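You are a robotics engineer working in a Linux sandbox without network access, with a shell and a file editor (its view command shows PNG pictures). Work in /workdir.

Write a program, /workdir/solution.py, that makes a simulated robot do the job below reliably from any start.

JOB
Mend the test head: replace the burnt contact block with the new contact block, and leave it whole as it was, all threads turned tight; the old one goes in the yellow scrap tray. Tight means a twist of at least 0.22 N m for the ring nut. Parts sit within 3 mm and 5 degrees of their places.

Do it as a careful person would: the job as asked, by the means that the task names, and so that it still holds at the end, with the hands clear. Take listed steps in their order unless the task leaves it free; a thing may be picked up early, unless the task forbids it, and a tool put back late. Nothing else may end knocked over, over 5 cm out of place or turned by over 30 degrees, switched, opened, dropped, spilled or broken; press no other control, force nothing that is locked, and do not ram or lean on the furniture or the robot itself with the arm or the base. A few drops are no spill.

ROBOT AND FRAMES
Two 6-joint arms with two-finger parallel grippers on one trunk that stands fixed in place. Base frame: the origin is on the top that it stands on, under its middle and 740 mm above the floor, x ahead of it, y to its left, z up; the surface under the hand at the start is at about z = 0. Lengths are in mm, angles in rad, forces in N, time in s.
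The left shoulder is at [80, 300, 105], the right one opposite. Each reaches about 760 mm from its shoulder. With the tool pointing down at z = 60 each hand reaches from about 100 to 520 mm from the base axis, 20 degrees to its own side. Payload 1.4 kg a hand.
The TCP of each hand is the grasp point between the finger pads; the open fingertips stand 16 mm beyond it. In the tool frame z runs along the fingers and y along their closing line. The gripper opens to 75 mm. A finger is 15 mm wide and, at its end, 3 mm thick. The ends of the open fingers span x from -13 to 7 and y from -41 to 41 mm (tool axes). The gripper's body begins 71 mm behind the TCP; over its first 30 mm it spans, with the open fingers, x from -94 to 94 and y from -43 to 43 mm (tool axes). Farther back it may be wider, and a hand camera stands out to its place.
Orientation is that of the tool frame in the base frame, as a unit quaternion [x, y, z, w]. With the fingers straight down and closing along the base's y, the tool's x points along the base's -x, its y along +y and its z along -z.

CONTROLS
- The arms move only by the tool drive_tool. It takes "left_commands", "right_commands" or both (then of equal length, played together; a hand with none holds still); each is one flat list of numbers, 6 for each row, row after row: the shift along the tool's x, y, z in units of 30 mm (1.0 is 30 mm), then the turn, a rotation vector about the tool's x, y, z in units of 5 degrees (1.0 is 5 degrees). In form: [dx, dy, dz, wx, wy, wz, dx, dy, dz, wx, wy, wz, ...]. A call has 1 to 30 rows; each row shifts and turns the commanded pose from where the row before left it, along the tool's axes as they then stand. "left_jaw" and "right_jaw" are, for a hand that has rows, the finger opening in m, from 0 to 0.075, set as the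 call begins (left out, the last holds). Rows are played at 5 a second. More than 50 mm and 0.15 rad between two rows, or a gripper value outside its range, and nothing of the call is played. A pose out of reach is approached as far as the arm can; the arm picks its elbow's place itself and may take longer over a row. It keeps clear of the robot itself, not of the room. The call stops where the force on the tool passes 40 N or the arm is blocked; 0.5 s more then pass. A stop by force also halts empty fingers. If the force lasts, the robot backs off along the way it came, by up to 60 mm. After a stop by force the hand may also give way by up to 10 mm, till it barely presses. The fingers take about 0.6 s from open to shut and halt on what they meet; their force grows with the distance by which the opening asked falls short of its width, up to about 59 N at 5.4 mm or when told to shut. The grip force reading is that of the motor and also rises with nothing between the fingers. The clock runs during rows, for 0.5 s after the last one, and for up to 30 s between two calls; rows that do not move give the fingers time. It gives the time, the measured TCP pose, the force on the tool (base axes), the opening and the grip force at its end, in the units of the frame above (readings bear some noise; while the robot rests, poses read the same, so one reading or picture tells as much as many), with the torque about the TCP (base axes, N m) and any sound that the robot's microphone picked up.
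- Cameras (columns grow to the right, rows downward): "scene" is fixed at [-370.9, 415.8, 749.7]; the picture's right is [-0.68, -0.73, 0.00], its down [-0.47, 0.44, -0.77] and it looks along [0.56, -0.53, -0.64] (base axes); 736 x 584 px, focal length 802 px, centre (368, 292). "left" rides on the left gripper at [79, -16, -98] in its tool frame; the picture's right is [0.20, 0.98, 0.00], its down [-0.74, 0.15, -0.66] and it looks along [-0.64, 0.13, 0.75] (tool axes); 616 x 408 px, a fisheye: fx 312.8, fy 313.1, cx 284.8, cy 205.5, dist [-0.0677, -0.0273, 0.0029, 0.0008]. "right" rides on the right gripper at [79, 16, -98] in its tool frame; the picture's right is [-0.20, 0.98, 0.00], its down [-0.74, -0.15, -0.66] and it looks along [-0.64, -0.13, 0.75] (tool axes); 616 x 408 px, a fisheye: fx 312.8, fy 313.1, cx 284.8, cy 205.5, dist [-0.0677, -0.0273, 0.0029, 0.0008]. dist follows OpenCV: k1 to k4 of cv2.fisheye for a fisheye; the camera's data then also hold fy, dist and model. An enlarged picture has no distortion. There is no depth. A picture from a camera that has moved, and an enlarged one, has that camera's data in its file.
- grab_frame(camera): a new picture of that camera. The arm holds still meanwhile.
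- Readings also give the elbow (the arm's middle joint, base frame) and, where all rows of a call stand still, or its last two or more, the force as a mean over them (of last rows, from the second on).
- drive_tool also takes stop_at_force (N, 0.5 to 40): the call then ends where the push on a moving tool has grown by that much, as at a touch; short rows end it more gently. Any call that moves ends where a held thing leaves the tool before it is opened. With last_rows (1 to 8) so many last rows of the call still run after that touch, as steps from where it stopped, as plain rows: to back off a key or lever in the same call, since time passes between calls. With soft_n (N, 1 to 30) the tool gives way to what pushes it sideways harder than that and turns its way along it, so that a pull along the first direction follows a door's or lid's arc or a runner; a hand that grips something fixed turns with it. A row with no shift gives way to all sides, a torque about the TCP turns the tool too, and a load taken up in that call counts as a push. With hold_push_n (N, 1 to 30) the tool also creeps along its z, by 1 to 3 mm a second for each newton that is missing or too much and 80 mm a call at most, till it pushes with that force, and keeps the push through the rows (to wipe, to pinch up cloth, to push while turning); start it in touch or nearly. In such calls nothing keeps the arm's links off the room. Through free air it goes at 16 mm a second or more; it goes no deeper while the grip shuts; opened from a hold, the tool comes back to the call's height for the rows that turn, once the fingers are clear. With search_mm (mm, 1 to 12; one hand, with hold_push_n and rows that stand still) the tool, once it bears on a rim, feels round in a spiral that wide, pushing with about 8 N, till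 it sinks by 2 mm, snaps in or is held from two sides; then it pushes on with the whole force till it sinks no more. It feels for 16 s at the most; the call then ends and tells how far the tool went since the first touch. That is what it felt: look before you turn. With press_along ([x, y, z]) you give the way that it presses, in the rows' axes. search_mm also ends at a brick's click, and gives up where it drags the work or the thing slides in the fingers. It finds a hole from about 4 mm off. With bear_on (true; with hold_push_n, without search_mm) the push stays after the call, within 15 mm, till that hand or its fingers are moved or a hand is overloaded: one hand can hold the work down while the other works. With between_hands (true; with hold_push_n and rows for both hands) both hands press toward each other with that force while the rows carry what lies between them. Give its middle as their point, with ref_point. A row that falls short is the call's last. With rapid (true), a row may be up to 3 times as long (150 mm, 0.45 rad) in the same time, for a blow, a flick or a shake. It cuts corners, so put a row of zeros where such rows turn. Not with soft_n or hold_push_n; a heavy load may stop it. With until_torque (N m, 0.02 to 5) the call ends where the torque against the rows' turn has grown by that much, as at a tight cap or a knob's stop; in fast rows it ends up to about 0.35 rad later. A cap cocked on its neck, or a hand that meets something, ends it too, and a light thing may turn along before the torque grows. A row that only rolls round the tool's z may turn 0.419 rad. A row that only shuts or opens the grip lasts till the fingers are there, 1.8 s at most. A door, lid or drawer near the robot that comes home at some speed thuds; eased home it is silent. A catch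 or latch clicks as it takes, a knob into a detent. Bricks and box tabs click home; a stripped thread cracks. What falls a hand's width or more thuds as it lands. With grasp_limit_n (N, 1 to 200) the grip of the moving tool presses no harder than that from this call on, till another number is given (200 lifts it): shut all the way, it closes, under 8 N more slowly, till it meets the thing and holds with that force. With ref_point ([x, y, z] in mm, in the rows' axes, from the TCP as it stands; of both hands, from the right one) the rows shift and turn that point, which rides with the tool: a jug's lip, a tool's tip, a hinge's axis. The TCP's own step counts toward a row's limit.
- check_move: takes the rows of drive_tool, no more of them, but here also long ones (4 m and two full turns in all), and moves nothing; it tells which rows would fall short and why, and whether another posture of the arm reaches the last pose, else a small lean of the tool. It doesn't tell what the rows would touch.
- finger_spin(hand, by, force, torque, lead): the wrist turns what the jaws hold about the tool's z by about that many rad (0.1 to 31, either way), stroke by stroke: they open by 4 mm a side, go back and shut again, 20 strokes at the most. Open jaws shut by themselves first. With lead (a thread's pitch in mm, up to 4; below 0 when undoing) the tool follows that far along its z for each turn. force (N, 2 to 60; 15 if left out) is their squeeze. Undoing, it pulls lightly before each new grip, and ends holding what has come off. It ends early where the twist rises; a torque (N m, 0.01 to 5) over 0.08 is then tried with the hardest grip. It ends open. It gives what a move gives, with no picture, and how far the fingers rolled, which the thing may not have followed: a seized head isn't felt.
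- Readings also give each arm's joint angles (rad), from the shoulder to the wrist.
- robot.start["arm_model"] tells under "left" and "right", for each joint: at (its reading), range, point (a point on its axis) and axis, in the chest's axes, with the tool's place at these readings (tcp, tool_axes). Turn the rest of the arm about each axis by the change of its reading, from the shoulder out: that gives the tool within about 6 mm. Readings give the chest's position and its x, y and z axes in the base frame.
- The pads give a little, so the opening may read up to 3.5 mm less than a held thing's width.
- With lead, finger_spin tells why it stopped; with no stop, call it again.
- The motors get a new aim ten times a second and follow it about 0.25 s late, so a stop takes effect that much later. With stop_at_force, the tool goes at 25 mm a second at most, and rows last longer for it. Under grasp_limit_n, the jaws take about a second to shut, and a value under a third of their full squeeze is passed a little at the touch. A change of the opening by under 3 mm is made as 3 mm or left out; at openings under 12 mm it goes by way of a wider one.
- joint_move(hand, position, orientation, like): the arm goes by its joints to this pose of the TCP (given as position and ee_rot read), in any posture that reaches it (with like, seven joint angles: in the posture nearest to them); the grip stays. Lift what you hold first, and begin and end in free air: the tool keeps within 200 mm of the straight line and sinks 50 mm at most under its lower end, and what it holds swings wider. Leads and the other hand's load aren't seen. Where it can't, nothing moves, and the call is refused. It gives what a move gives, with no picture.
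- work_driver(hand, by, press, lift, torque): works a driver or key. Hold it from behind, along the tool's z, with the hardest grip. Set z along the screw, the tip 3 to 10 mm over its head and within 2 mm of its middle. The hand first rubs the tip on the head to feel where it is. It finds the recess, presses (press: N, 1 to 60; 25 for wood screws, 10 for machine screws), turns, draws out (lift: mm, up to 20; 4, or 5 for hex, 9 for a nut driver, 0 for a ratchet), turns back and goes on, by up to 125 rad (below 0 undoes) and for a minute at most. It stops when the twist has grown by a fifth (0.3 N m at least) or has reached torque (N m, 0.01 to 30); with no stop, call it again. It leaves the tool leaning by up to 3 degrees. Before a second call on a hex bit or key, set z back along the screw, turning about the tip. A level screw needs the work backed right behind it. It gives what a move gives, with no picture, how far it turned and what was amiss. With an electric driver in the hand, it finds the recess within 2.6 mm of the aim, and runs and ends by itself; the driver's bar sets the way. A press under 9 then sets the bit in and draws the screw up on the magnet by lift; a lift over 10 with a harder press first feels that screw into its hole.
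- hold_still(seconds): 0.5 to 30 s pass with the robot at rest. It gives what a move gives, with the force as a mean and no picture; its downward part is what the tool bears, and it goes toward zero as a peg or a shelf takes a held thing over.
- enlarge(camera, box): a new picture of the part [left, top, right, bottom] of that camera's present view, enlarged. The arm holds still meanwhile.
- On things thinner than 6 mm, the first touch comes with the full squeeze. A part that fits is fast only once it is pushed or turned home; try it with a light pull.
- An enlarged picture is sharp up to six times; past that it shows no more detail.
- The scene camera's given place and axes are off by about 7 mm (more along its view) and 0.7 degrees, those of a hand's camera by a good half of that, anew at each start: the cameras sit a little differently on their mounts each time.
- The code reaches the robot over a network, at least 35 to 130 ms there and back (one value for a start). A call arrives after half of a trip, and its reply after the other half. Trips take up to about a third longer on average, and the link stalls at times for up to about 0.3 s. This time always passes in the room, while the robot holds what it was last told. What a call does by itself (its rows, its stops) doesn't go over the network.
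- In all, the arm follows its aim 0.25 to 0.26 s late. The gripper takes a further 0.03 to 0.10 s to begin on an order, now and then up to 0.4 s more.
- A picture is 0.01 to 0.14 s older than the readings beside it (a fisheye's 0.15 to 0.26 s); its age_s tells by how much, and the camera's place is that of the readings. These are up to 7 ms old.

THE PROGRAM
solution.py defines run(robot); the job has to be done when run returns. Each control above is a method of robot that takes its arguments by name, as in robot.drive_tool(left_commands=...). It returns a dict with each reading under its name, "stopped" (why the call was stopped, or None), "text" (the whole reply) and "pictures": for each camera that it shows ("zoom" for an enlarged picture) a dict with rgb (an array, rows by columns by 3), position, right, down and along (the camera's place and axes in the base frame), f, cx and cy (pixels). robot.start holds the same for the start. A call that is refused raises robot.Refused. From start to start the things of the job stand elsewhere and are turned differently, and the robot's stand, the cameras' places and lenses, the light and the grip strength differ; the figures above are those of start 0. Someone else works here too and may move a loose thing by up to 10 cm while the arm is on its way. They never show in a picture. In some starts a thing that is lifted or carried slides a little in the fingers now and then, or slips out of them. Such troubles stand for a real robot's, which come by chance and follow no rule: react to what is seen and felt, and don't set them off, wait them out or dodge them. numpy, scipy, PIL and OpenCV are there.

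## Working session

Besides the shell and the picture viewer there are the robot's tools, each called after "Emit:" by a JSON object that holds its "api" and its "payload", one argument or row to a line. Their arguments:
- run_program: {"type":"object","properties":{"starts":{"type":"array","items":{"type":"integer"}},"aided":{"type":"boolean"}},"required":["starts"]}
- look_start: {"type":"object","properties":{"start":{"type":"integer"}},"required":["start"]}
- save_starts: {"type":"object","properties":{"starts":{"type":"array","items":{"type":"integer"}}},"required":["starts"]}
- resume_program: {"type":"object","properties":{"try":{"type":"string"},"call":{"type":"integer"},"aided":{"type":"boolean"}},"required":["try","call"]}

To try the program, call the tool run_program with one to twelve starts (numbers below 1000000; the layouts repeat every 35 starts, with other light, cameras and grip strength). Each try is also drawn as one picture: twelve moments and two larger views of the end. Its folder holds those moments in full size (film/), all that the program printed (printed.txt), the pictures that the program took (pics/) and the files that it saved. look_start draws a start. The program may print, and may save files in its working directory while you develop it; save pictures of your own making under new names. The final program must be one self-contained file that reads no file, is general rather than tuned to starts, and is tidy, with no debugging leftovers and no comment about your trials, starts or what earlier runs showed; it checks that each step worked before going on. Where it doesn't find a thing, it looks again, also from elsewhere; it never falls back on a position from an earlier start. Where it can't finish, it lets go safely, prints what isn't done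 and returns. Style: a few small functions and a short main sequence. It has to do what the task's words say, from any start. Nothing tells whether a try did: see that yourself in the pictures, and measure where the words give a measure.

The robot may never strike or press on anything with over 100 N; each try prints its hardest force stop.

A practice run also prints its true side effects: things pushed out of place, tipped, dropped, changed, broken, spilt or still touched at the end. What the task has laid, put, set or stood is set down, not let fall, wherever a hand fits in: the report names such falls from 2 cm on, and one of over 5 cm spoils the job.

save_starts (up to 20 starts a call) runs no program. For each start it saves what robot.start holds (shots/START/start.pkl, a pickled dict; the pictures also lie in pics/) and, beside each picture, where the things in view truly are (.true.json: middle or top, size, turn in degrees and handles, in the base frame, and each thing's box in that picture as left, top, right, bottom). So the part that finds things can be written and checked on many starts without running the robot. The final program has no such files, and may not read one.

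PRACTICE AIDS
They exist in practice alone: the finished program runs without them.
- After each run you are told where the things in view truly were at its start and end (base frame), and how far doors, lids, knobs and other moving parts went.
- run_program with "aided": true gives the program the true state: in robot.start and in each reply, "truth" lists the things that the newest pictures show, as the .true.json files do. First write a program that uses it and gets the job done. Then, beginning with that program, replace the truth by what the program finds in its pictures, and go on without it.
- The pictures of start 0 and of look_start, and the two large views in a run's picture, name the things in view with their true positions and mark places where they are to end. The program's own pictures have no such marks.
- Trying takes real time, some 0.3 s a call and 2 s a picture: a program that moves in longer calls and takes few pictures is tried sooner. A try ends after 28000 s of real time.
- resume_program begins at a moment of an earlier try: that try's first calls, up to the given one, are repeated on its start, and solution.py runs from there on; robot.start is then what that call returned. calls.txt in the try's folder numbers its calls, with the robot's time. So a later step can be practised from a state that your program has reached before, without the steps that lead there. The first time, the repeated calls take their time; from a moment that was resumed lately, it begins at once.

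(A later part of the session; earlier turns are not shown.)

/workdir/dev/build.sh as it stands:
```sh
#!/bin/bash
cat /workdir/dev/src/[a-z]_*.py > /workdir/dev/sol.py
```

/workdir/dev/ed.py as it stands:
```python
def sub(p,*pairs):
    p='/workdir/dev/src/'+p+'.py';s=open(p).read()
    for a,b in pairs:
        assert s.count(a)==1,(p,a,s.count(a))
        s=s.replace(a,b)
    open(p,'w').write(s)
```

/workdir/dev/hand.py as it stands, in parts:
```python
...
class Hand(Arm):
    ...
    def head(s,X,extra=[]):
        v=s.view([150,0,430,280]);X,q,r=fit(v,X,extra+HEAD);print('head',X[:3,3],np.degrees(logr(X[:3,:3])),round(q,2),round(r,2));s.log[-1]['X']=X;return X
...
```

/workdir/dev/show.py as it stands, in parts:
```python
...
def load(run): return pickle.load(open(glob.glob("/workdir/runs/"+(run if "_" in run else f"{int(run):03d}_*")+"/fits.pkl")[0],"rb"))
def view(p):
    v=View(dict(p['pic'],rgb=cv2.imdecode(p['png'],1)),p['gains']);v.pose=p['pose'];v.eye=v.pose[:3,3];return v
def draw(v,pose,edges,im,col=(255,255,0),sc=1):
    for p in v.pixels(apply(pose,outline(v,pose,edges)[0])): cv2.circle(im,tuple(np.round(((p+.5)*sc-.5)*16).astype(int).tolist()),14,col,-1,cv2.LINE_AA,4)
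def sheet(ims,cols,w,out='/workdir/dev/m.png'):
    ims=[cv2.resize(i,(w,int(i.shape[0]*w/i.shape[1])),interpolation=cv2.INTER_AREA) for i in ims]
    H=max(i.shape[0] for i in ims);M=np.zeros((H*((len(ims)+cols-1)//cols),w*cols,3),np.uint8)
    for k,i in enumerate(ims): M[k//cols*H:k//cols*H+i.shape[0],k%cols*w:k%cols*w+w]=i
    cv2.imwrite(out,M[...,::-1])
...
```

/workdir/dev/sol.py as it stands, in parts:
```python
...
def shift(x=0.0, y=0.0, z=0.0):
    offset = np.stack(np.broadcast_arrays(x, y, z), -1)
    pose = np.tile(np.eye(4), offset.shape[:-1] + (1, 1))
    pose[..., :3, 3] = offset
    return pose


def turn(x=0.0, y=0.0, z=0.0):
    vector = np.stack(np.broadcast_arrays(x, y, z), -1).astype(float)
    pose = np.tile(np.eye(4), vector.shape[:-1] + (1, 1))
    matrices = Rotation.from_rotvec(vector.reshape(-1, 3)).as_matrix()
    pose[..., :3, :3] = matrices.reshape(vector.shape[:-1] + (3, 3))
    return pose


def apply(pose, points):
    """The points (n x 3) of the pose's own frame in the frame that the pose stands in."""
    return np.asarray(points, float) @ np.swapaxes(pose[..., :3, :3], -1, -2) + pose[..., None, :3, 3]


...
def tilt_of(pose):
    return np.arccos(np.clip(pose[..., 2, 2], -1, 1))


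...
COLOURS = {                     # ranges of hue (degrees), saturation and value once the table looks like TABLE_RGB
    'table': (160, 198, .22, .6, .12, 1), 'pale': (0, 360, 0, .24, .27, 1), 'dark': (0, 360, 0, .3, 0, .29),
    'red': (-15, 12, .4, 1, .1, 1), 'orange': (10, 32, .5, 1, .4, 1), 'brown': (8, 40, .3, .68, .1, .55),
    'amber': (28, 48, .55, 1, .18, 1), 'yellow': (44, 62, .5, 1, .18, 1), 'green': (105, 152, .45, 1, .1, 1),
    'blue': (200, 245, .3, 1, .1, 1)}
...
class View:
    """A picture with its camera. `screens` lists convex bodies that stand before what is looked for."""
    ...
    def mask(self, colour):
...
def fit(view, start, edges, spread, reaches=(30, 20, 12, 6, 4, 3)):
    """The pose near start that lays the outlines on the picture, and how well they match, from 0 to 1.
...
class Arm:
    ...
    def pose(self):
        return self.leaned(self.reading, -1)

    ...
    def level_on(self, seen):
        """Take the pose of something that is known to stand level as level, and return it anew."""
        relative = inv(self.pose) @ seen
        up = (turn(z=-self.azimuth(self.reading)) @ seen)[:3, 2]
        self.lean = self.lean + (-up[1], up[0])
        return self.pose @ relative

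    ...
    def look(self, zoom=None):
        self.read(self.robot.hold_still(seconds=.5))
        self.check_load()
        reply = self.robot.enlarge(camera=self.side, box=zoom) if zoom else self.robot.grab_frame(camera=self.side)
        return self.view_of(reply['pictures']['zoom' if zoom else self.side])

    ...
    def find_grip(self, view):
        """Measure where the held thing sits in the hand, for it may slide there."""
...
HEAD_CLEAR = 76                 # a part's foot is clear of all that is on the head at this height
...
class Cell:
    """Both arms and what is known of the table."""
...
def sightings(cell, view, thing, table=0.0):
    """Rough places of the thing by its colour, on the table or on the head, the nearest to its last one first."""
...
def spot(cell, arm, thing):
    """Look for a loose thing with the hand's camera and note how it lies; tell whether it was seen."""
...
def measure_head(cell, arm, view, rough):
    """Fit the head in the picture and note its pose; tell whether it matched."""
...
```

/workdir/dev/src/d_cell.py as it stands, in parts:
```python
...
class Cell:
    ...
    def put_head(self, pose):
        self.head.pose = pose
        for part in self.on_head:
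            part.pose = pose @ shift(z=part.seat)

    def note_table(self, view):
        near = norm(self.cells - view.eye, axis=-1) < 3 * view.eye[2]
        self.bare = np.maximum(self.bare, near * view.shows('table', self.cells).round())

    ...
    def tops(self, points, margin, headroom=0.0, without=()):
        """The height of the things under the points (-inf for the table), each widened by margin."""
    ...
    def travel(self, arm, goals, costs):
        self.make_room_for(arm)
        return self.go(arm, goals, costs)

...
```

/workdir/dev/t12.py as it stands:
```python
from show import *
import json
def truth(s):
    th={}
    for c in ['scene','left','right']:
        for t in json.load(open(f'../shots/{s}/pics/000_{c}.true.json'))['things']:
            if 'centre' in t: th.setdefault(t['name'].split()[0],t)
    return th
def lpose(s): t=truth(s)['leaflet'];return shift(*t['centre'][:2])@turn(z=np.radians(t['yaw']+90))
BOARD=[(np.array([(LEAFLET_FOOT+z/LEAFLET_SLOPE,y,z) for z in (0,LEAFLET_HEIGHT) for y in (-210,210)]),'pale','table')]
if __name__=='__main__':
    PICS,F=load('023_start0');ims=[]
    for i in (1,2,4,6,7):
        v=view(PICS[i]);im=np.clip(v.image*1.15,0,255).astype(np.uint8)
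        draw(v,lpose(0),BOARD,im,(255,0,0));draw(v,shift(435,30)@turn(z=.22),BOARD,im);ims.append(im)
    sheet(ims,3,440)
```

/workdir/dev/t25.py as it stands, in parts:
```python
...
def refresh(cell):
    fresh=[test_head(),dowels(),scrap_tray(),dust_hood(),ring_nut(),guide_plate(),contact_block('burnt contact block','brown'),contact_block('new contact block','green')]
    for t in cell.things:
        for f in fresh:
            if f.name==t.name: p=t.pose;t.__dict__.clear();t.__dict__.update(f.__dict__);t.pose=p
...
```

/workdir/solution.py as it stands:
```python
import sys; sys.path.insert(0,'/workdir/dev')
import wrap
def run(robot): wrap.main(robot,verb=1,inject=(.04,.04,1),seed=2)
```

View /workdir/dev/m.png

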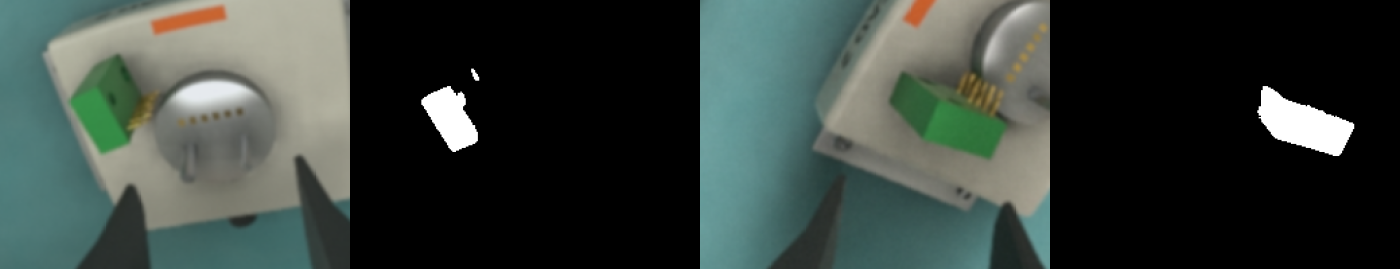

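```bash
cd /workdir/dev; cat > t29.py <<'E'
from t25 import *
import sol,glob
from t12 import truth
P,F=load('038_start26')
v=view(P[46]);print([[ch[y,x].round(2) for ch in v.hsv] for x,y in((120+86,40+52),(120+98,40+72),(120+100,40+85))])
v=view(P[51]);print([[ch[y,x].round(2) for ch in v.hsv] for x,y in((120+155,40+72),(120+150,40+75))])
class R: pass
for g,op in (((105,152,.45,1,.1,1),0),((85,152,.3,1,.1,1),0),((85,152,.3,1,.1,1),1)):
    COLOURS['green']=g;COLOURS['amber']=(28,42.5,.55,1,.18,1);COLOURS['yellow']=(42.5,62,.5,1,.18,1);bad=miss=n=tb=0
    for p in glob.glob('../shots/*/start.pkl'):
        s=int(p.split('/')[2]);r=R();r.start=d=pickle.load(open(p,'rb'));th=truth(s);cell=Cell(r);v=View(d['pictures']['scene'],cell.scene_gains)
        if op: v.masks['green']=cv2.morphologyEx(v.mask('green'),cv2.MORPH_OPEN,np.ones((3,3)))
        cell.leaflet=shift(*th['leaflet']['centre'][:2],0)@turn(z=np.radians(th['leaflet']['yaw']+90))
        S=sightings(cell,v,cell.new_block);ok=[norm(q[:2]-th['new']['centre'][:2])<50 for q in S];n+=1;bad+=len(ok)-sum(ok);miss+=not any(ok)
        S=sightings(cell,v,cell.tray);tb+=not(S and norm(S[0][:2]-th['yellow']['centre'][:2])<60)
    print(g,op,n,'false',bad,'missed',miss,'tray bad',tb)
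E
python3 t29.py
```

```text
[[np.float32(120.42), np.float32(0.37), np.float32(0.38)], [np.float32(115.63), np.float32(0.37), np.float32(0.32)], [np.float32(58.01), np.float32(0.54), np.float32(0.32)]]
[[np.float32(128.47), np.float32(0.45), np.float32(0.36)], [np.float32(124.3), np.float32(0.42), np.float32(0.35)]]
(105, 152, 0.45, 1, 0.1, 1) 0 54 false 0 missed 2 tray bad 1
(85, 152, 0.3, 1, 0.1, 1) 0 54 false 0 missed 2 tray bad 1
(85, 152, 0.3, 1, 0.1, 1) 1 54 false 0 missed 2 tray bad 1
```

```bash
cd /workdir/dev; python3 - <<'E'
from ed import sub
sub('b_vision',("'amber': (28, 48, .55, 1, .18, 1), 'yellow': (44, 62, .5, 1, .18, 1), 'green': (105, 152, .45, 1, .1, 1),",
"'amber': (28, 42.5, .55, 1, .18, 1), 'yellow': (42.5, 62, .5, 1, .18, 1), 'green': (90, 152, .3, 1, .1, 1),"),
("""        self.eye = self.pose[:3, 3]
        self.screens, self.masks = [], {}
""","""        self.screens, self.masks = [], {}

    @property
    def eye(self):
        return self.pose[:3, 3]

    def move(self, motion):
        self.pose, self.screens = motion @ self.pose, [apply(motion, screen) for screen in self.screens]
"""))
sub('e_find',
("""        cell.put_head(arm.level_on(pose))
""","""        cell.put_head(arm.level_on(pose))
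        view.move(cell.head.pose @ inv(pose))
"""),
("""    support = cell.tops(apply(poses, [(0, 0, thing.height / 2)])[:, 0], max(thing.footprint), without=[thing])
    lowest = thing.lowest(poses)
    gap = np.maximum(lowest - np.maximum(support, arm.table), arm.table - lowest)
""","""    middles, lowest = apply(poses, [(0, 0, thing.bulk)])[:, 0], thing.lowest(poses)
    others = [other for other in cell.things if other is not cell.head]
    floor = np.maximum(cell.tops(middles, -10, without=others), arm.table)
    support = np.maximum(cell.tops(middles, max(thing.footprint), without=[thing]), floor)
    gap = np.maximum(lowest - support, floor - lowest)
"""),
("""    view = arm.look()
    cell.note_table(view)
    view.screens += [apply(other""","""    view = arm.look()
    if arm.held:
        arm.find_grip(view)
    if norm(thing.middle - cell.head.middle) < 130:
        measure_head(cell, arm, view, rough=True)
    cell.note_table(view)
    view.screens += [apply(other"""),
("""    if arm.held:
        arm.find_grip(view)
    places =""","""    places ="""))
sub('f_steps',
("""    if match < .5 or norm(error[:2]) > 3 or abs(error[2]) > 2 or norm(error[3:]) > .06:""",
"""    if match < .35 or norm(error[:2]) > 4 or not -4 < error[2] < 2 or norm(error[3:]) > .08:"""),
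("""    if part in cell.stack and not part.width:       # the boss under a block is wider than the block""",
"""    if is_at_head(cell, part.pose) and not part.width:      # the boss under a block is wider than the block"""),
("""def rise_from(cell, pose):
    \"\"\"How far a part has to rise from this pose before it can travel.\"\"\"
    at_head = norm(pose[..., :2, 3] - cell.head.pose[:2, 3], axis=-1) < 20
    return np.maximum(at_head * (HEAD_CLEAR + cell.head.pose[2, 3] - pose[..., 2, 3]), 25)
""","""def is_at_head(cell, pose):
    return norm(pose[..., :2, 3] - cell.head.pose[:2, 3], axis=-1) < 20


def rise_from(cell, pose):
    \"\"\"How far a part has to rise from this pose before it can travel.\"\"\"
    return np.maximum(is_at_head(cell, pose) * (HEAD_CLEAR + cell.head.pose[2, 3] - pose[..., 2, 3]), 25)
"""))
E
./build.sh; cat > t30.py <<'E'
from t25 import *
def test2(run,cp,ids,name,sides,xy):
    PICS,FITS=load(run);ims=[]
    for i,side in zip(ids,sides):
        cell,_=pickle.load(open(f'../runs/{run}/cp{cp}.pkl','rb'));refresh(cell);t=getattr(cell,name);a=cell.arms[side]
        t.pose=shift(*xy);v=view(PICS[i]);fs=[f for f in FITS if f['id']==i];v.screens=fs[0]['screens'][:4] if fs else [];a.look=lambda:v
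        a.reading=v.pose@shift(0,0,120);a.lean=np.zeros(2)
        t0=time.time();r=spot(cell,a,t);m=fit(v,t.pose,t.edges,[1e-3]*6,(3,))[1];rel=inv(cell.head.pose)@t.pose
        print(run,i,r,cell.head.pose[:3,3],apply(rel,[(0,0,6)])[0],f'tilt {np.degrees(tilt_of(t.pose)):.0f} low {t.lowest(rel):.0f} m{m:.2f} {time.time()-t0:.1f}s')
        im=np.clip(v.image*1.15,0,255).astype(np.uint8);draw(v,t.pose,t.edges,im);ims.append(im[:280,100:450])
    return ims
if __name__=='__main__':
    sheet(test2('038_start26',5,[33,46,47,48,50,51],'new_block',[1,1,1,1,0,0],(167,66)),3,420)
E
sed -i 's/v.pose=p\[.pose.\];v.eye=v.pose\[:3,3\];/v.pose=p["pose"];/' show.py; python3 t30.py; grep -B7 -A8 "no way" ../runs/038_start14/log.txt | cut -c1-140 | head -24
```

```text
038_start26 33 True [169.3  66.1   5.7] [ 0.4 -0.5 49.2] tilt 2 low 43 m0.84 15.0s
038_start26 46 True [167.3  66.3   4.9] [-27.2 -34.2  49.5] tilt 90 low 32 m0.69 51.7s
038_start26 47 True [164.   68.9   3.9] [-27.2 -32.2  48.6] tilt 90 low 32 m0.75 55.9s
038_start26 48 False [165.6  63.4   3. ] [1.6 2.4 3. ] tilt 0 low -3 m0.00 0.1s
038_start26 50 True [179.3  44.   -2. ] [-22.8 -39.9  54.4] tilt 61 low 35 m0.77 34.9s
038_start26 51 True [187.3  47.    6.4] [-23.9 -35.5  45.5] tilt 85 low 27 m0.62 37.3s
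[129 172]   travel left [171.8  84.7 101.5] y0.9 t0.8 miss [3.  2.7 2.9] cost 0.0 rank 0
[131 173]   head [168.8  87.3   1.6] y0.9 t0.0 m0.85 #15 lean [ 0.5 -3.7] 
[138 179]   shut 33.1
[138 179]   closed 33.1 [ 0.   0.5 18. ] y-0.2 t0.3
[141 185]   travel left [ 199.6 -138.    81.4] y30.2 t0.9 miss [-1.7  0.5  9.4] cost 0.7 rank 0
[143 186]   grip [-1.5  0.1 20.8] y-0.1 t3.4 m1.00 #16
[143 186]   spot scrap tray True [ 212.4 -190.3    7.1] y99.2 t4.1 m0.94 #16
[146 194] TROUBLE no way was found for the left arm [33.1, 74.9]
[146 194] Trying again: no way was found for the left arm.
[148 203]   travel left [201.7 -38.1  52.7] y-149.9 t3.0 miss [-1.   0.9  0.2] cost 4.9 rank 0
[150 204]   grip [-2.2 -0.3 20.1] y-0.3 t0.3 m0.64 #17
[152 207]   lower True [199.5 -41.    4.5] y-150.4 t0.8 [-1.4, 1.3, 0.6]
[157 211]   spot burnt contact block True [198.6 -41.1   3.6] y-151.2 t4.4 m0.92 #18
[160 222]   travel left [254.2 431.6 134.6] y33.9 t0.6 miss [-0.4  1.  -0.4] cost 0.5 rank 0
[163 224]  grasp burnt contact block right [ 2.6 -0.1 18.5] y180.0 t15.0 clear 75
[165 229]   travel right [197.8 -42.9  56.1] y28.6 t10.1 miss [-0.5  1.  -1.1] cost 0.0 rank 0
[167 230]   spot burnt contact block True [137.2 -49.    1.4] y-135.0 t12.4 m0.81 #19
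```

View /workdir/dev/m.png

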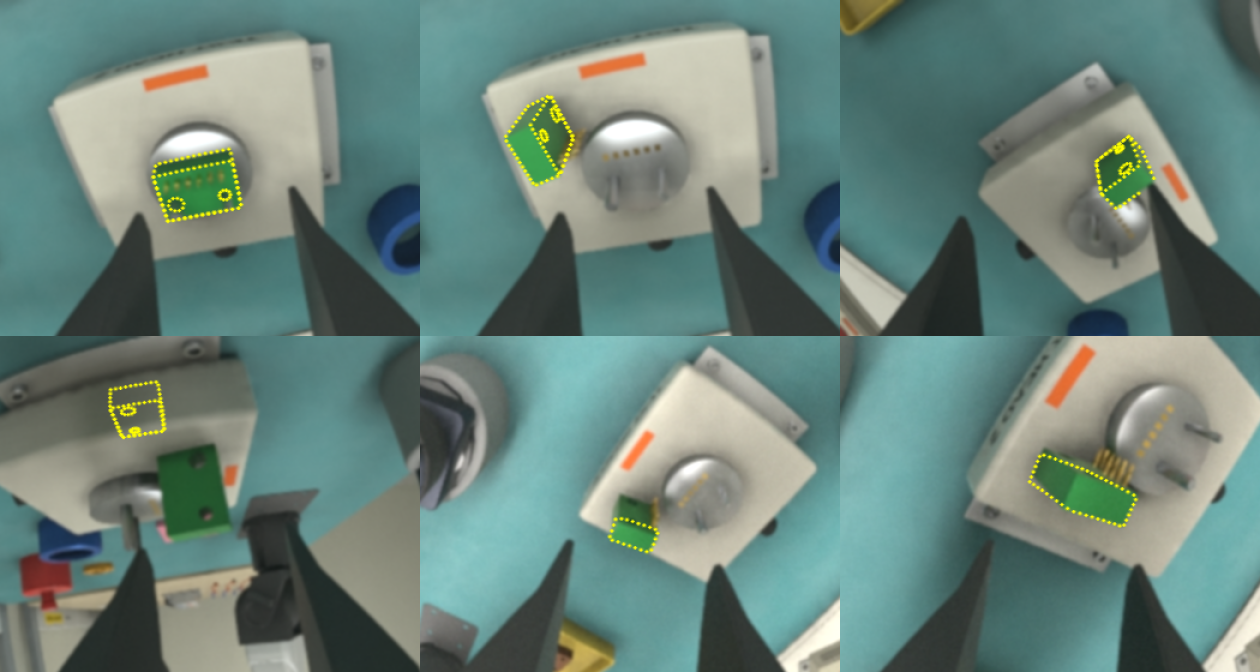

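```bash
cd /workdir/dev; ls; wc -l src/*.py; cat mk.sh; cat build.sh; ls ../runs | tail -15
```

```text
__pycache__
base.py
build.sh
c1.py
c2.py
c3.py
c4.py
c5.py
c6.py
crop.py
ed.py
hand.py
kin.py
lv.py
m.png
m1.png
mk.sh
mont.py
selfD.pkl
selfx.npy
sheet0.png
sheet1.png
sheet2.png
sheet3.png
show.py
sol.py
sol_v2.py
src
src_v1
src_v2
src_v3
src_v4
sum.sh
t1.py
t10.py
t11.py
t12.py
t13.py
t14.py
t15.py
t16.py
t17.py
t18.py
t19.py
t2.py
t20.py
t21.py
t22.py
t23.py
t24.py
t25.py
t26.py
t27.py
t28.py
t29.py
t3.py
t30.py
t4.py
t5.py
t6.py
t7.py
t8.py
t9.py
tab.py
v2.py
vis.py
wrap.py
x1.py
x2.py
x3.py
x4.py
  267 src/a_head.py
  241 src/b_vision.py
  205 src/c_arm.py
  190 src/d_cell.py
  183 src/e_find.py
  501 src/f_steps.py
 1587 total
#!/bin/bash
# mk.sh "args for wrap.main"
/workdir/dev/build.sh
cat > /workdir/solution.py <<F
import sys; sys.path.insert(0,'/workdir/dev')
import wrap
def run(robot): wrap.main(robot,$1)
F
#!/bin/bash
cat /workdir/dev/src/[a-z]_*.py > /workdir/dev/sol.py
037_start31
037_start33
037_start8
038_start14
038_start15
038_start19
038_start2
038_start20
038_start22
038_start23
038_start26
038_start28
038_start3
038_start31
038_start35
```

```bash
cd /workdir/dev; cat src/a_head.py src/b_vision.py
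```

```text
"""Mend the test head: take off hood, ring nut and guide plate, swap the contact block, put all back.

Lengths are in mm, angles in rad, poses are 4 x 4 matrices (or stacks of them) in the base frame.
Things are found by fitting their outlines in the pictures. The hand's camera sees the work and the
fingers together, so every fine move is made relative to what that picture shows.
"""
from contextlib import suppress
from dataclasses import dataclass
from functools import partial

import cv2
import numpy as np
from numpy.linalg import inv, norm
from scipy.spatial.transform import Rotation


class Trouble(Exception):
    """A step went wrong and may be tried again."""


class Unfinished(Exception):
    """A step keeps going wrong."""


# ---------------------------------------------------------------- poses

def shift(x=0.0, y=0.0, z=0.0):
    offset = np.stack(np.broadcast_arrays(x, y, z), -1)
    pose = np.tile(np.eye(4), offset.shape[:-1] + (1, 1))
    pose[..., :3, 3] = offset
    return pose


def turn(x=0.0, y=0.0, z=0.0):
    vector = np.stack(np.broadcast_arrays(x, y, z), -1).astype(float)
    pose = np.tile(np.eye(4), vector.shape[:-1] + (1, 1))
    matrices = Rotation.from_rotvec(vector.reshape(-1, 3)).as_matrix()
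    pose[..., :3, :3] = matrices.reshape(vector.shape[:-1] + (3, 3))
    return pose


def apply(pose, points):
    """The points (n x 3) of the pose's own frame in the frame that the pose stands in."""
    return np.asarray(points, float) @ np.swapaxes(pose[..., :3, :3], -1, -2) + pose[..., None, :3, 3]


def step_between(start, end):
    """Shift and rotation vector from start to end, in the axes of start."""
    step = inv(start) @ end
    return np.r_[step[:3, 3], Rotation.from_matrix(step[:3, :3]).as_rotvec()]


def stepped(pose, step):
    return pose @ shift(*step[:3]) @ turn(*step[3:])


def attitude(pose):
    return shift(*-pose[:3, 3]) @ pose


def yaw_of(pose):
    return np.arctan2(pose[..., 1, 0] - pose[..., 0, 1], pose[..., 0, 0] + pose[..., 1, 1])


def tilt_of(pose):
    return np.arccos(np.clip(pose[..., 2, 2], -1, 1))


def wrap(angle):
    return (angle + np.pi) % (2 * np.pi) - np.pi


def circle(count):
    return np.arange(count) * 2 * np.pi / count


def combinations(*values):
    return [grid.ravel() for grid in np.meshgrid(*values)]


def to_line(points, start, end):
    """The distance of the points from the line between start and end."""
    line, offset = np.subtract(end, start), points - start
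    share = np.clip((offset * line).sum(-1) / (line * line).sum(-1), 0, 1)
    return norm(offset - share[..., None] * line, axis=-1)


def to_rectangle(points, middle, yaw, length, width):
    """The distance of the points, seen from above, from a rectangle with these half sides; below zero inside."""
    beyond = abs((points[..., :2] - middle[:2]) @ turn(z=yaw)[:2, :2]) - (length, width)
    return norm(np.maximum(beyond, 0), axis=-1) + np.minimum(beyond.max(-1), 0)


DOWN = turn(y=np.pi)


# ---------------------------------------------------------------- the things of the job

def disc(radius, z, x=0.0, y=0.0):
    angles = circle(48)
    return np.c_[x + radius * np.cos(angles), y + radius * np.sin(angles), np.full(48, z)]


def box(xs, ys, zs, fillet=0.0):
    corners = np.array([(x, y, z) for x in xs for y in ys for z in zs], float)
    if not fillet:
        return corners
    arc = np.linspace(0, np.pi / 2, 6)
    octant = np.array([(np.cos(u) * np.cos(v), np.sin(u) * np.cos(v), np.sin(v)) for u in arc for v in arc])
    outward = np.sign(corners - corners.mean(0))
    return (corners[:, None] + outward[:, None] * (octant - 1) * fillet).reshape(-1, 3)


def fingers(width):
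    """The outlines of both fingers in the tool frame."""
    edges = []
    for side in (1, -1):
        tip, middle, root = ([(back, side * (width / 2 + inset), z), (front, side * (width / 2 + inset), z),
                              (front, side * (width / 2 + thickness), z)]
                             for z, back, front, inset, thickness in
                             ((16, -6.2, 6, 0, 2.75), (-10.1, -26.2, 6.4, 0, 7), (-30, -47.2, 6.1, 2.2, 15.5)))
        edges += [(np.array(tip + middle), 'dark', '!dark'), (np.array(middle + root), 'dark', '!dark')]
    return edges


def hand_points(width):
    """Points on the underside of fingers, gripper and camera in the tool frame."""
    levels = ((16, (-6, 6), width / 2 + 3), (-10, (-27, 7), width / 2 + 7), (-30, (-48, -20, 7), width / 2 + 16),
              (-55, (-94, -60, -25, 7), width / 2 + 28), (-71, (-94, -47, 0, 47), 43), (-84, (94,), 43))
    return np.array([(x, side * y, z) for z, xs, y in levels for x in xs for side in (-1, 0, 1)])


def hand_balls(width, outward):
    """The hand as balls: their middles in the tool frame and their radii."""
    finger = [(-3, -1, 4, 15), (-2, 7, -32, 17), (-4, 15, -65, 18), (-70, 6, -55, 30)]
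    return np.array([(x, side * (y + width / 2), z, radius) for x, y, z, radius in finger for side in (-1, 1)]
                    + [(84, -19 * outward, -105, 22), (-54, 0, -82, 50)])


def moved(edges, pose):
    return [(apply(pose, corners), inside, outside) for corners, inside, outside in edges]


@dataclass
class Hold:
    """Where a thing is gripped."""
    waist: float                # the height over its foot
    width: float = 0.0          # the diameter there; 0 for the blocks, which are taken across either side
    most_pitch: float = np.pi   # how far from its axis the fingers may come at it


@dataclass(eq=False)
class Thing:
    """A thing's own frame lies under its middle, with the head's axes when it sits in its place."""
    name: str
    colour: str
    edges: list                 # convex bodies or flat marks: (corners, colour inside, colour outside)
    footprint: tuple            # half length, half width and the radius that is added around them
    height: float
    yaws: int = 1               # in so many turns its outline is tried; 1 for what looks alike all round
    seat: float = 0.0           # the height of its foot on the head
    hold: Hold = None
    hold_if_fallen: Hold = None
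    falls: tuple = ()           # the turns that lay it on its other faces
    pose: np.ndarray = None

    @property
    def body(self):
        return np.concatenate([corners for corners, _, _ in self.edges])

    @property
    def bulk(self):
        """The height of the middle of its widest body."""
        widest = max((corners for corners, _, _ in self.edges), key=lambda corners: np.ptp(corners, axis=0).sum())
        return (widest[:, 2].min() + widest[:, 2].max()) / 2

    @property
    def middle(self):
        return apply(self.pose, [(0, 0, self.height / 2)])[0]

    @property
    def top(self):
        return apply(self.pose, np.r_[self.body, [(0, 0, self.height)]])[:, 2].max()

    @property
    def upright(self):
        return tilt_of(self.pose) < .5

    @property
    def present_hold(self):
        return self.hold_if_fallen if self.hold_if_fallen and not self.upright else self.hold

    @property
    def waist(self):
        return self.present_hold.waist

    @property
    def width(self):
        return self.present_hold.width

    @property
    def opening(self):
        return np.clip(self.width + 20, HALF_OPEN, OPEN)

    def lowest(self, poses):
        return apply(poses, self.body)[..., 2].min(-1)


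UPSIDE_DOWN, ON_ITS_SIDE = turn(x=np.pi), turn(x=np.pi / 2)


def faces(outline, height, colour, slot=()):
    """The marks on the bottom and the top of a part that goes on the dowels."""
    holes = [disc(3.45, 0, 4, -11), disc(2.45, 0, 4, 11), *slot]
    marks = [(outline, 'crease', colour)] + [(hole, 'hole', colour) for hole in holes]
    return marks + moved(marks, shift(z=height))


def contact_block(name, colour):
    edges = [(box((-12, 12), (-17, 17), (0, 12)), colour, '!' + colour),
             *faces(box((-12, 12), (-17, 17), (0,)), 12, colour)]
    falls = (UPSIDE_DOWN, *ON_ITS_SIDE @ turn(z=circle(4)))
    return Thing(name, colour, edges, (12, 17, 0), 21, yaws=12, seat=44, hold=Hold(6), falls=falls)


def guide_plate():
    edges = [(np.r_[disc(24, 0), disc(24, 9)], 'amber', '!amber'),
             *faces(disc(24, 0), 9, 'amber', [box((-10.25, -6.75), (-13.5, 13.5), (0,))])]
    return Thing('guide plate', 'amber', edges, (0, 0, 24), 9, yaws=24, seat=56, hold=Hold(4.5, 48),
                 falls=(UPSIDE_DOWN,))


def ring_nut():
    edges = [(disc(21.1, 31), '!blue', 'blue'), (disc(21.1, 27), '!blue', 'blue'), (disc(25, 0), '!blue', 'blue'),
             (np.r_[disc(28.8, 0), disc(29, 29.8), disc(28, 31)], 'blue', '!blue')]
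    return Thing('ring nut', 'blue', edges, (0, 0, 29), 31, seat=38.2, hold=Hold(18, 58),
                 falls=(UPSIDE_DOWN, ON_ITS_SIDE))


def dust_hood():
    edges = [(np.r_[disc(10.5, 42.6), disc(10.5, 64), disc(10, 64.5)], 'red', '!red'),
             (np.r_[disc(34, 0), disc(34, 41.6), disc(33, 42.6)], 'red', '!red')]
    return Thing('dust hood', 'red', edges, (0, 0, 34), 65, seat=34, hold=Hold(54, 21, .5),
                 hold_if_fallen=Hold(24, 68), falls=(ON_ITS_SIDE, turn(x=2.38), UPSIDE_DOWN))


def test_head():
    edges = [(box((-50, -44), (-14, 14), (34.2,)), 'orange', 'pale'),
             (box((-55, 55), (-60, 60), (3, 34), 4.2), 'pale', 'table'),
             (box((-45, 45), (-78, 78), (0, 3)), 'pale', 'table')]
    return Thing('test head', 'pale', edges, (62, 60, 0), 34)


def dowels():
    edges = [(np.r_[disc(24, 0), disc(24, 10), disc(18, 31)], 'pale', 'pale')]
    return Thing('dowels', 'pale', edges, (0, 0, 20), 31, seat=34)


def scrap_tray():
    edges = [(box((-60, 60), (-47.5, 47.5), (0, 22), 3), 'yellow', '!yellow')]
    return Thing('scrap tray', 'yellow', edges, (60, 48, 0), 22, yaws=12)


OPEN, HALF_OPEN = 75, 54
FINGERTIPS = 6                  # so many of the hand's points, the first, are its fingertips
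THREAD_PITCH = 1.5
LEAFLET_FOOT, LEAFLET_SLOPE, LEAFLET_HEIGHT, LEAFLET_HALF_WIDTH = -96.5, 1.715, 265, 210


# ---------------------------------------------------------------- pictures

TABLE_RGB = np.array([78, 120, 118], np.float32)
COLOURS = {                     # ranges of hue (degrees), saturation and value once the table looks like TABLE_RGB
    'table': (160, 198, .22, .6, .12, 1), 'pale': (0, 360, 0, .24, .27, 1), 'dark': (0, 360, 0, .3, 0, .29),
    'red': (-15, 12, .4, 1, .1, 1), 'orange': (10, 32, .5, 1, .4, 1), 'brown': (8, 40, .3, .68, .1, .55),
    'amber': (28, 42.5, .55, 1, .18, 1), 'yellow': (42.5, 62, .5, 1, .18, 1), 'green': (90, 152, .3, 1, .1, 1),
    'blue': (200, 245, .3, 1, .1, 1)}


def hsv(image):
    return cv2.split(cv2.cvtColor(image.astype(np.float32) / 255, cv2.COLOR_RGB2HSV))


def colour_gains(picture):
    """The factors that undo a camera's brightness and colour cast, judged by the table."""
    image = cv2.GaussianBlur(picture['rgb'].astype(np.float32), (0, 0), 1)
    hue, saturation, value = hsv(image)
    table = (hue > 145) & (hue < 205) & (saturation > .2) & (value > .15)
    return TABLE_RGB / np.median(image[table], 0) if table.sum() > 2000 else np.ones(3, np.float32)


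class View:
    """A picture with its camera. `screens` lists convex bodies that stand before what is looked for."""

    def __init__(self, picture, gains, correction=np.eye(4)):
        self.image = cv2.GaussianBlur(picture['rgb'].astype(np.float32), (0, 0), .8) * gains
        self.hsv = hsv(self.image)
        self.focal = np.array([picture['f'], picture.get('fy', picture['f'])])
        self.centre = np.array([picture['cx'], picture['cy']]) - .5
        self.fisheye = picture.get('dist')
        axes = np.array([picture['right'], picture['down'], picture['along']], float).T
        self.pose = correction @ shift(*picture['position']) @ turn(*Rotation.from_matrix(axes).as_rotvec())
        self.screens, self.masks = [], {}

    @property
    def eye(self):
        return self.pose[:3, 3]

    def move(self, motion):
        self.pose, self.screens = motion @ self.pose, [apply(motion, screen) for screen in self.screens]

    def flatten(self, points):
        local = (points - self.eye) @ self.pose[:3, :3]
        return local[..., :2] / np.maximum(local[..., 2:], 1e-3)

    def bend(self, angle):
        return angle * (1 + sum(k * angle ** (2 * i + 2) for i, k in enumerate(self.fisheye)))

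    def pixels(self, points):
        flat = self.flatten(points)
        if self.fisheye is not None:
            radius = norm(flat, axis=-1, keepdims=True) + 1e-9
            flat = flat / radius * np.where(radius < 3.5, self.bend(np.arctan(radius)), 9)
        return flat * self.focal + self.centre

    def point_at(self, pixel, z):
        """Where the pixel's ray is at the height z."""
        flat = (pixel - self.centre) / self.focal
        if self.fisheye is not None:
            radius, angles = norm(flat) + 1e-9, np.linspace(0, 1.3, 400)
            flat = flat / radius * np.tan(np.interp(radius, self.bend(angles), angles))
        ray = self.pose[:3, :3] @ np.r_[flat, 1]
        return self.eye + ray * (z - self.eye[2]) / min(ray[2], -1e-3)

    def mask(self, colour):
        if colour[0] == '!':
            return 1 - self.mask(colour[1:])
        if colour not in self.masks:
            (hue, saturation, value), (h0, h1, s0, s1, v0, v1) = self.hsv, COLOURS[colour]
            self.masks[colour] = (((hue - h0) % 360 <= h1 - h0) & (saturation >= s0) & (saturation <= s1)
                                  & (value >= v0) & (value <= v1 + (v1 == 1))).astype(np.float32)
        return self.masks[colour]

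    def shows(self, colour, points):
        """For each of the points (m x n x 3): 1 where the picture has that colour, else 0."""
        return sample(self.mask(colour), self.pixels(points))

    def hull(self, points):
        """The silhouette of a convex body: its corners' numbers and their places in an undistorted picture."""
        flat = self.flatten(points) * self.focal[0]
        order = cv2.convexHull(flat.astype(np.float32), returnPoints=False).ravel()
        return order, flat[order]


def sample(image, pixels):
    return cv2.remap(image, np.clip(pixels, -9, 9999).astype(np.float32), None, cv2.INTER_LINEAR)


def depth_in(hull, points):
    """How far the points lie within the silhouette."""
    rim = np.roll(hull, -1, 0) - hull
    offset = points[:, None] - hull
    return ((offset[..., 1] * rim[:, 0] - offset[..., 0] * rim[:, 1]) / (norm(rim, axis=1) + 1e-9)).min(1)


def faces_away(mark, middle, eye):
    """Whether a flat mark on a body with that middle is turned away from the eye."""
    normal = np.cross(mark[1] - mark[0], mark[2] - mark[0])
    sight = (eye - mark[0]) / norm(eye - mark[0])
    return normal @ sight * np.sign(normal @ (mark[0] - middle)) < .2 * norm(normal)


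def outline(view, pose, edges):
    """Points along the outlines that can be seen, with the direction and the outline's number of each."""
    screens = [view.hull(body)[1] for body in view.screens]
    hulls = [view.hull(apply(pose, corners)) for corners, _, _ in edges]
    eye, found = apply(inv(pose), [view.eye])[0], []
    for number, ((corners, inside, outside), (order, hull)) in enumerate(zip(edges, hulls)):
        is_mark = inside in ('hole', 'crease')
        if is_mark and faces_away(corners, edges[0][0].mean(0), eye):
            continue
        sides = np.roll(hull, -1, 0) - hull
        ends = np.r_[0, np.cumsum(norm(sides, axis=1))]
        count = int(np.clip(ends[-1] / 5, 10, 250))
        along = np.interp((np.arange(count) + .5) / count * ends[-1], ends, np.arange(len(ends)))
        side, share = along.astype(int) % len(order), along[:, None] % 1
        places, visible = hull[side] + share * sides[side], np.full(count, True)
        for screen in screens:
            visible &= depth_in(screen, places) < -3
        for other, (_, *colours) in enumerate(edges):       # bodies of a colour merge, openings narrow each other
            if other != number and colours == [inside, outside] and not is_mark:
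                depth = depth_in(hulls[other][1], places)
                visible &= depth > 0 if inside[0] == '!' else depth < -3
        first, last = corners[order[side]], corners[np.roll(order, -1)[side]]
        direction = (last - first) / (norm(last - first, axis=1, keepdims=True) + 1e-9)
        found.append(np.c_[first + share * (last - first), direction, np.full(count, number)][visible])
    found = np.concatenate(found)
    pixels = view.pixels(apply(pose, found[:, :3]))
    found = found[((pixels > 4) & (pixels < np.array(view.image.shape[1::-1]) - 5)).all(1)]
    return found[:, :3], found[:, 3:6], found[:, 6].astype(int)


def edge_scores(view, lines, inside, outside):
    """How much each place on these lines of pixels looks like that edge; four pixels at each end drop out."""
    def sides(values):
        count = values.shape[1] - 8
        return [sum(values[:, i:i + count] for i in range(first, first + 4)) / 4 for first in (0, 5)]

    before, after = sides(sample(view.mask(outside), lines))
    if inside in ('hole', 'crease'):
        dim, bright = sides(np.log(sample(view.image, lines).max(2) + 8))
        if inside == 'hole':
            return np.tanh((bright - dim) / .2) * (after > .4)
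        return np.tanh(abs(bright - dim) / .1) * np.minimum(before, after) * (lines.shape[1] < 28)
    before = sides(sample(view.mask(inside), lines))[0]
    return np.minimum(before, after) + .1 * (before + after - 2)


def find_edges(view, pixels, along, numbers, edges, reach):
    """Look across the outline for its edge within reach: the places, their normals and whether one was found."""
    normals = np.c_[along[:, 1], -along[:, 0]]
    offsets = np.arange(-reach - 4, reach + 5)
    lines = pixels[:, None] + normals[:, None] * offsets[:, None]
    scores = np.zeros((len(pixels), 2 * reach + 1))
    for number in np.unique(numbers):
        scores[numbers == number] = edge_scores(view, lines[numbers == number], *edges[number][1:])
    best = np.argmax(scores - .25 * abs(offsets[4:-4]) / reach, 1)
    places = pixels + normals * (best - reach)[:, None]
    fine = np.arange(-3.5, 3.6, .5)
    for _ in range(2):
        line = places[:, None] + normals[:, None] * fine[:, None]
        profile = sum(sample(view.image, line + along[:, None] * side) for side in (-1.5, 0, 1.5))
        contrast = profile[:, -2:].mean(1) - profile[:, :2].mean(1)
        slope = np.maximum(np.einsum('ijk,ik->ij', np.diff(profile, axis=1), contrast), 0) ** 2
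        places = places + normals * ((slope * (fine[1:] - .25)).sum(1) / (slope.sum(1) + 1e-9))[:, None]
    return places, normals, scores[np.arange(len(pixels)), best] > .55


def fit(view, start, edges, spread, reaches=(30, 20, 12, 6, 4, 3)):
    """The pose near start that lays the outlines on the picture, and how well they match, from 0 to 1.

    spread tells how far the pose may be from start: three shifts and three turns in its own axes.
    """
    pose, stiffness = start, np.array(spread, float) ** -2
    nudges = np.array([stepped(np.eye(4), 1e-4 * axis) for axis in np.eye(6)])
    for reach in reaches:
        points, directions, numbers = outline(view, pose, edges)
        if len(points) < 10:
            return pose, 0.0
        pixels = view.pixels(apply(pose, points))
        along = view.pixels(apply(pose, points + .1 * directions)) - pixels
        along /= norm(along, axis=1, keepdims=True) + 1e-12
        places, normals, found = find_edges(view, pixels, along, numbers, edges, reach)
        for tolerance in np.maximum(reach * np.array([.7, .35, .18]), .6):
            misses = ((view.pixels(apply(pose, points)) - places) * normals).sum(-1)
            slopes = (((view.pixels(apply(pose @ nudges, points)) - places) * normals).sum(-1) - misses) / 1e-4
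            weighted = slopes * found / (1 + (misses / tolerance) ** 2) ** 2 / max(reach / 3, 1) ** 2
            pull = weighted @ misses + stiffness * step_between(start, pose)
            pose = stepped(pose, -np.linalg.solve(weighted @ slopes.T + np.diag(stiffness), pull))
    matches = found & (abs(misses) < 1.2)
    counted = [n for n in np.unique(numbers) if edges[n][1] != 'crease']
    weights = [np.sqrt(np.sum(numbers == n)) for n in counted]
    return pose, np.average([matches[numbers == n].mean() for n in counted], weights=weights) if counted else 0.0


def blobs(view, thing):
    """The middle pixel of each patch that has the thing's colour and roughly its size."""
    mask = cv2.morphologyEx(view.mask(thing.colour).round().astype(np.uint8), cv2.MORPH_CLOSE, np.ones((3, 3)))
    _, _, stats, centres = cv2.connectedComponentsWithStats(mask)
    found = []
    for area, centre in zip(stats[1:, cv2.CC_STAT_AREA], centres[1:]):
        if area >= 40:
            silhouette = cv2.convexHull(view.pixels(view.point_at(centre, 20) + thing.body).astype(np.float32))
            if .12 < area / (cv2.contourArea(silhouette) + 1) < 3.5:
                found.append(centre)
    return found


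def is_printed(view, pixel, leaflet):
    """Whether the pixel lies on the leaflet, which shows the parts in their colours."""
    ends = apply(inv(leaflet), [view.eye, view.point_at(pixel, 0)])
    near, far = ends[:, 0] - LEAFLET_FOOT - ends[:, 2] / LEAFLET_SLOPE
    crossing = ends[0] + (ends[1] - ends[0]) * near / (near - far)
    return near < 0 < far and abs(crossing[1]) < LEAFLET_HALF_WIDTH + 15


def leaflet_score(views, poses):
    """For each pose of the leaflet: how well the pictures show paper on it and bare table along its foot."""
    across = np.linspace(-1, 1, 15) * (LEAFLET_HALF_WIDTH - 12)
    paper = [(LEAFLET_FOOT + z / LEAFLET_SLOPE, y, z) for z in (8, 25, 70, 150, 240) for y in across]
    beside = [(LEAFLET_FOOT + z / LEAFLET_SLOPE, side * (LEAFLET_HALF_WIDTH + 15), z)
              for z in (10, 30, 50, 70, 90) for side in (-1, 1)]
    table = beside + [(LEAFLET_FOOT - gap, y, 0) for gap in (8, 25) for y in across]
    paper, table = apply(poses, paper), apply(poses, table)
    scores = [(view.shows('pale', paper) * .3 - view.shows('table', paper)).sum(1)
              + (view.shows('table', table) * .6).sum(1) for view in views]
    return np.average(scores, 0, [1 if view.fisheye is None else .4 for view in views])


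def find_leaflet(views):
    """A search over the table in front of the robot, from coarse to fine."""
    best = np.array([450.0, 0, 0])
    for span, counts in (((160, 450, .5), (17, 31, 11)), ((30, 45, .1), (13, 13, 11))):
        grid = np.meshgrid(*[np.linspace(-s, s, n) for s, n in zip(span, counts)])
        x, y, yaw = (best + np.stack(grid, -1).reshape(-1, 3)).T
        number = np.argmax(leaflet_score(views, shift(x, y) @ turn(z=yaw)))
        best = np.array([x[number], y[number], yaw[number]])
    return shift(*best[:2]) @ turn(z=best[2])
```

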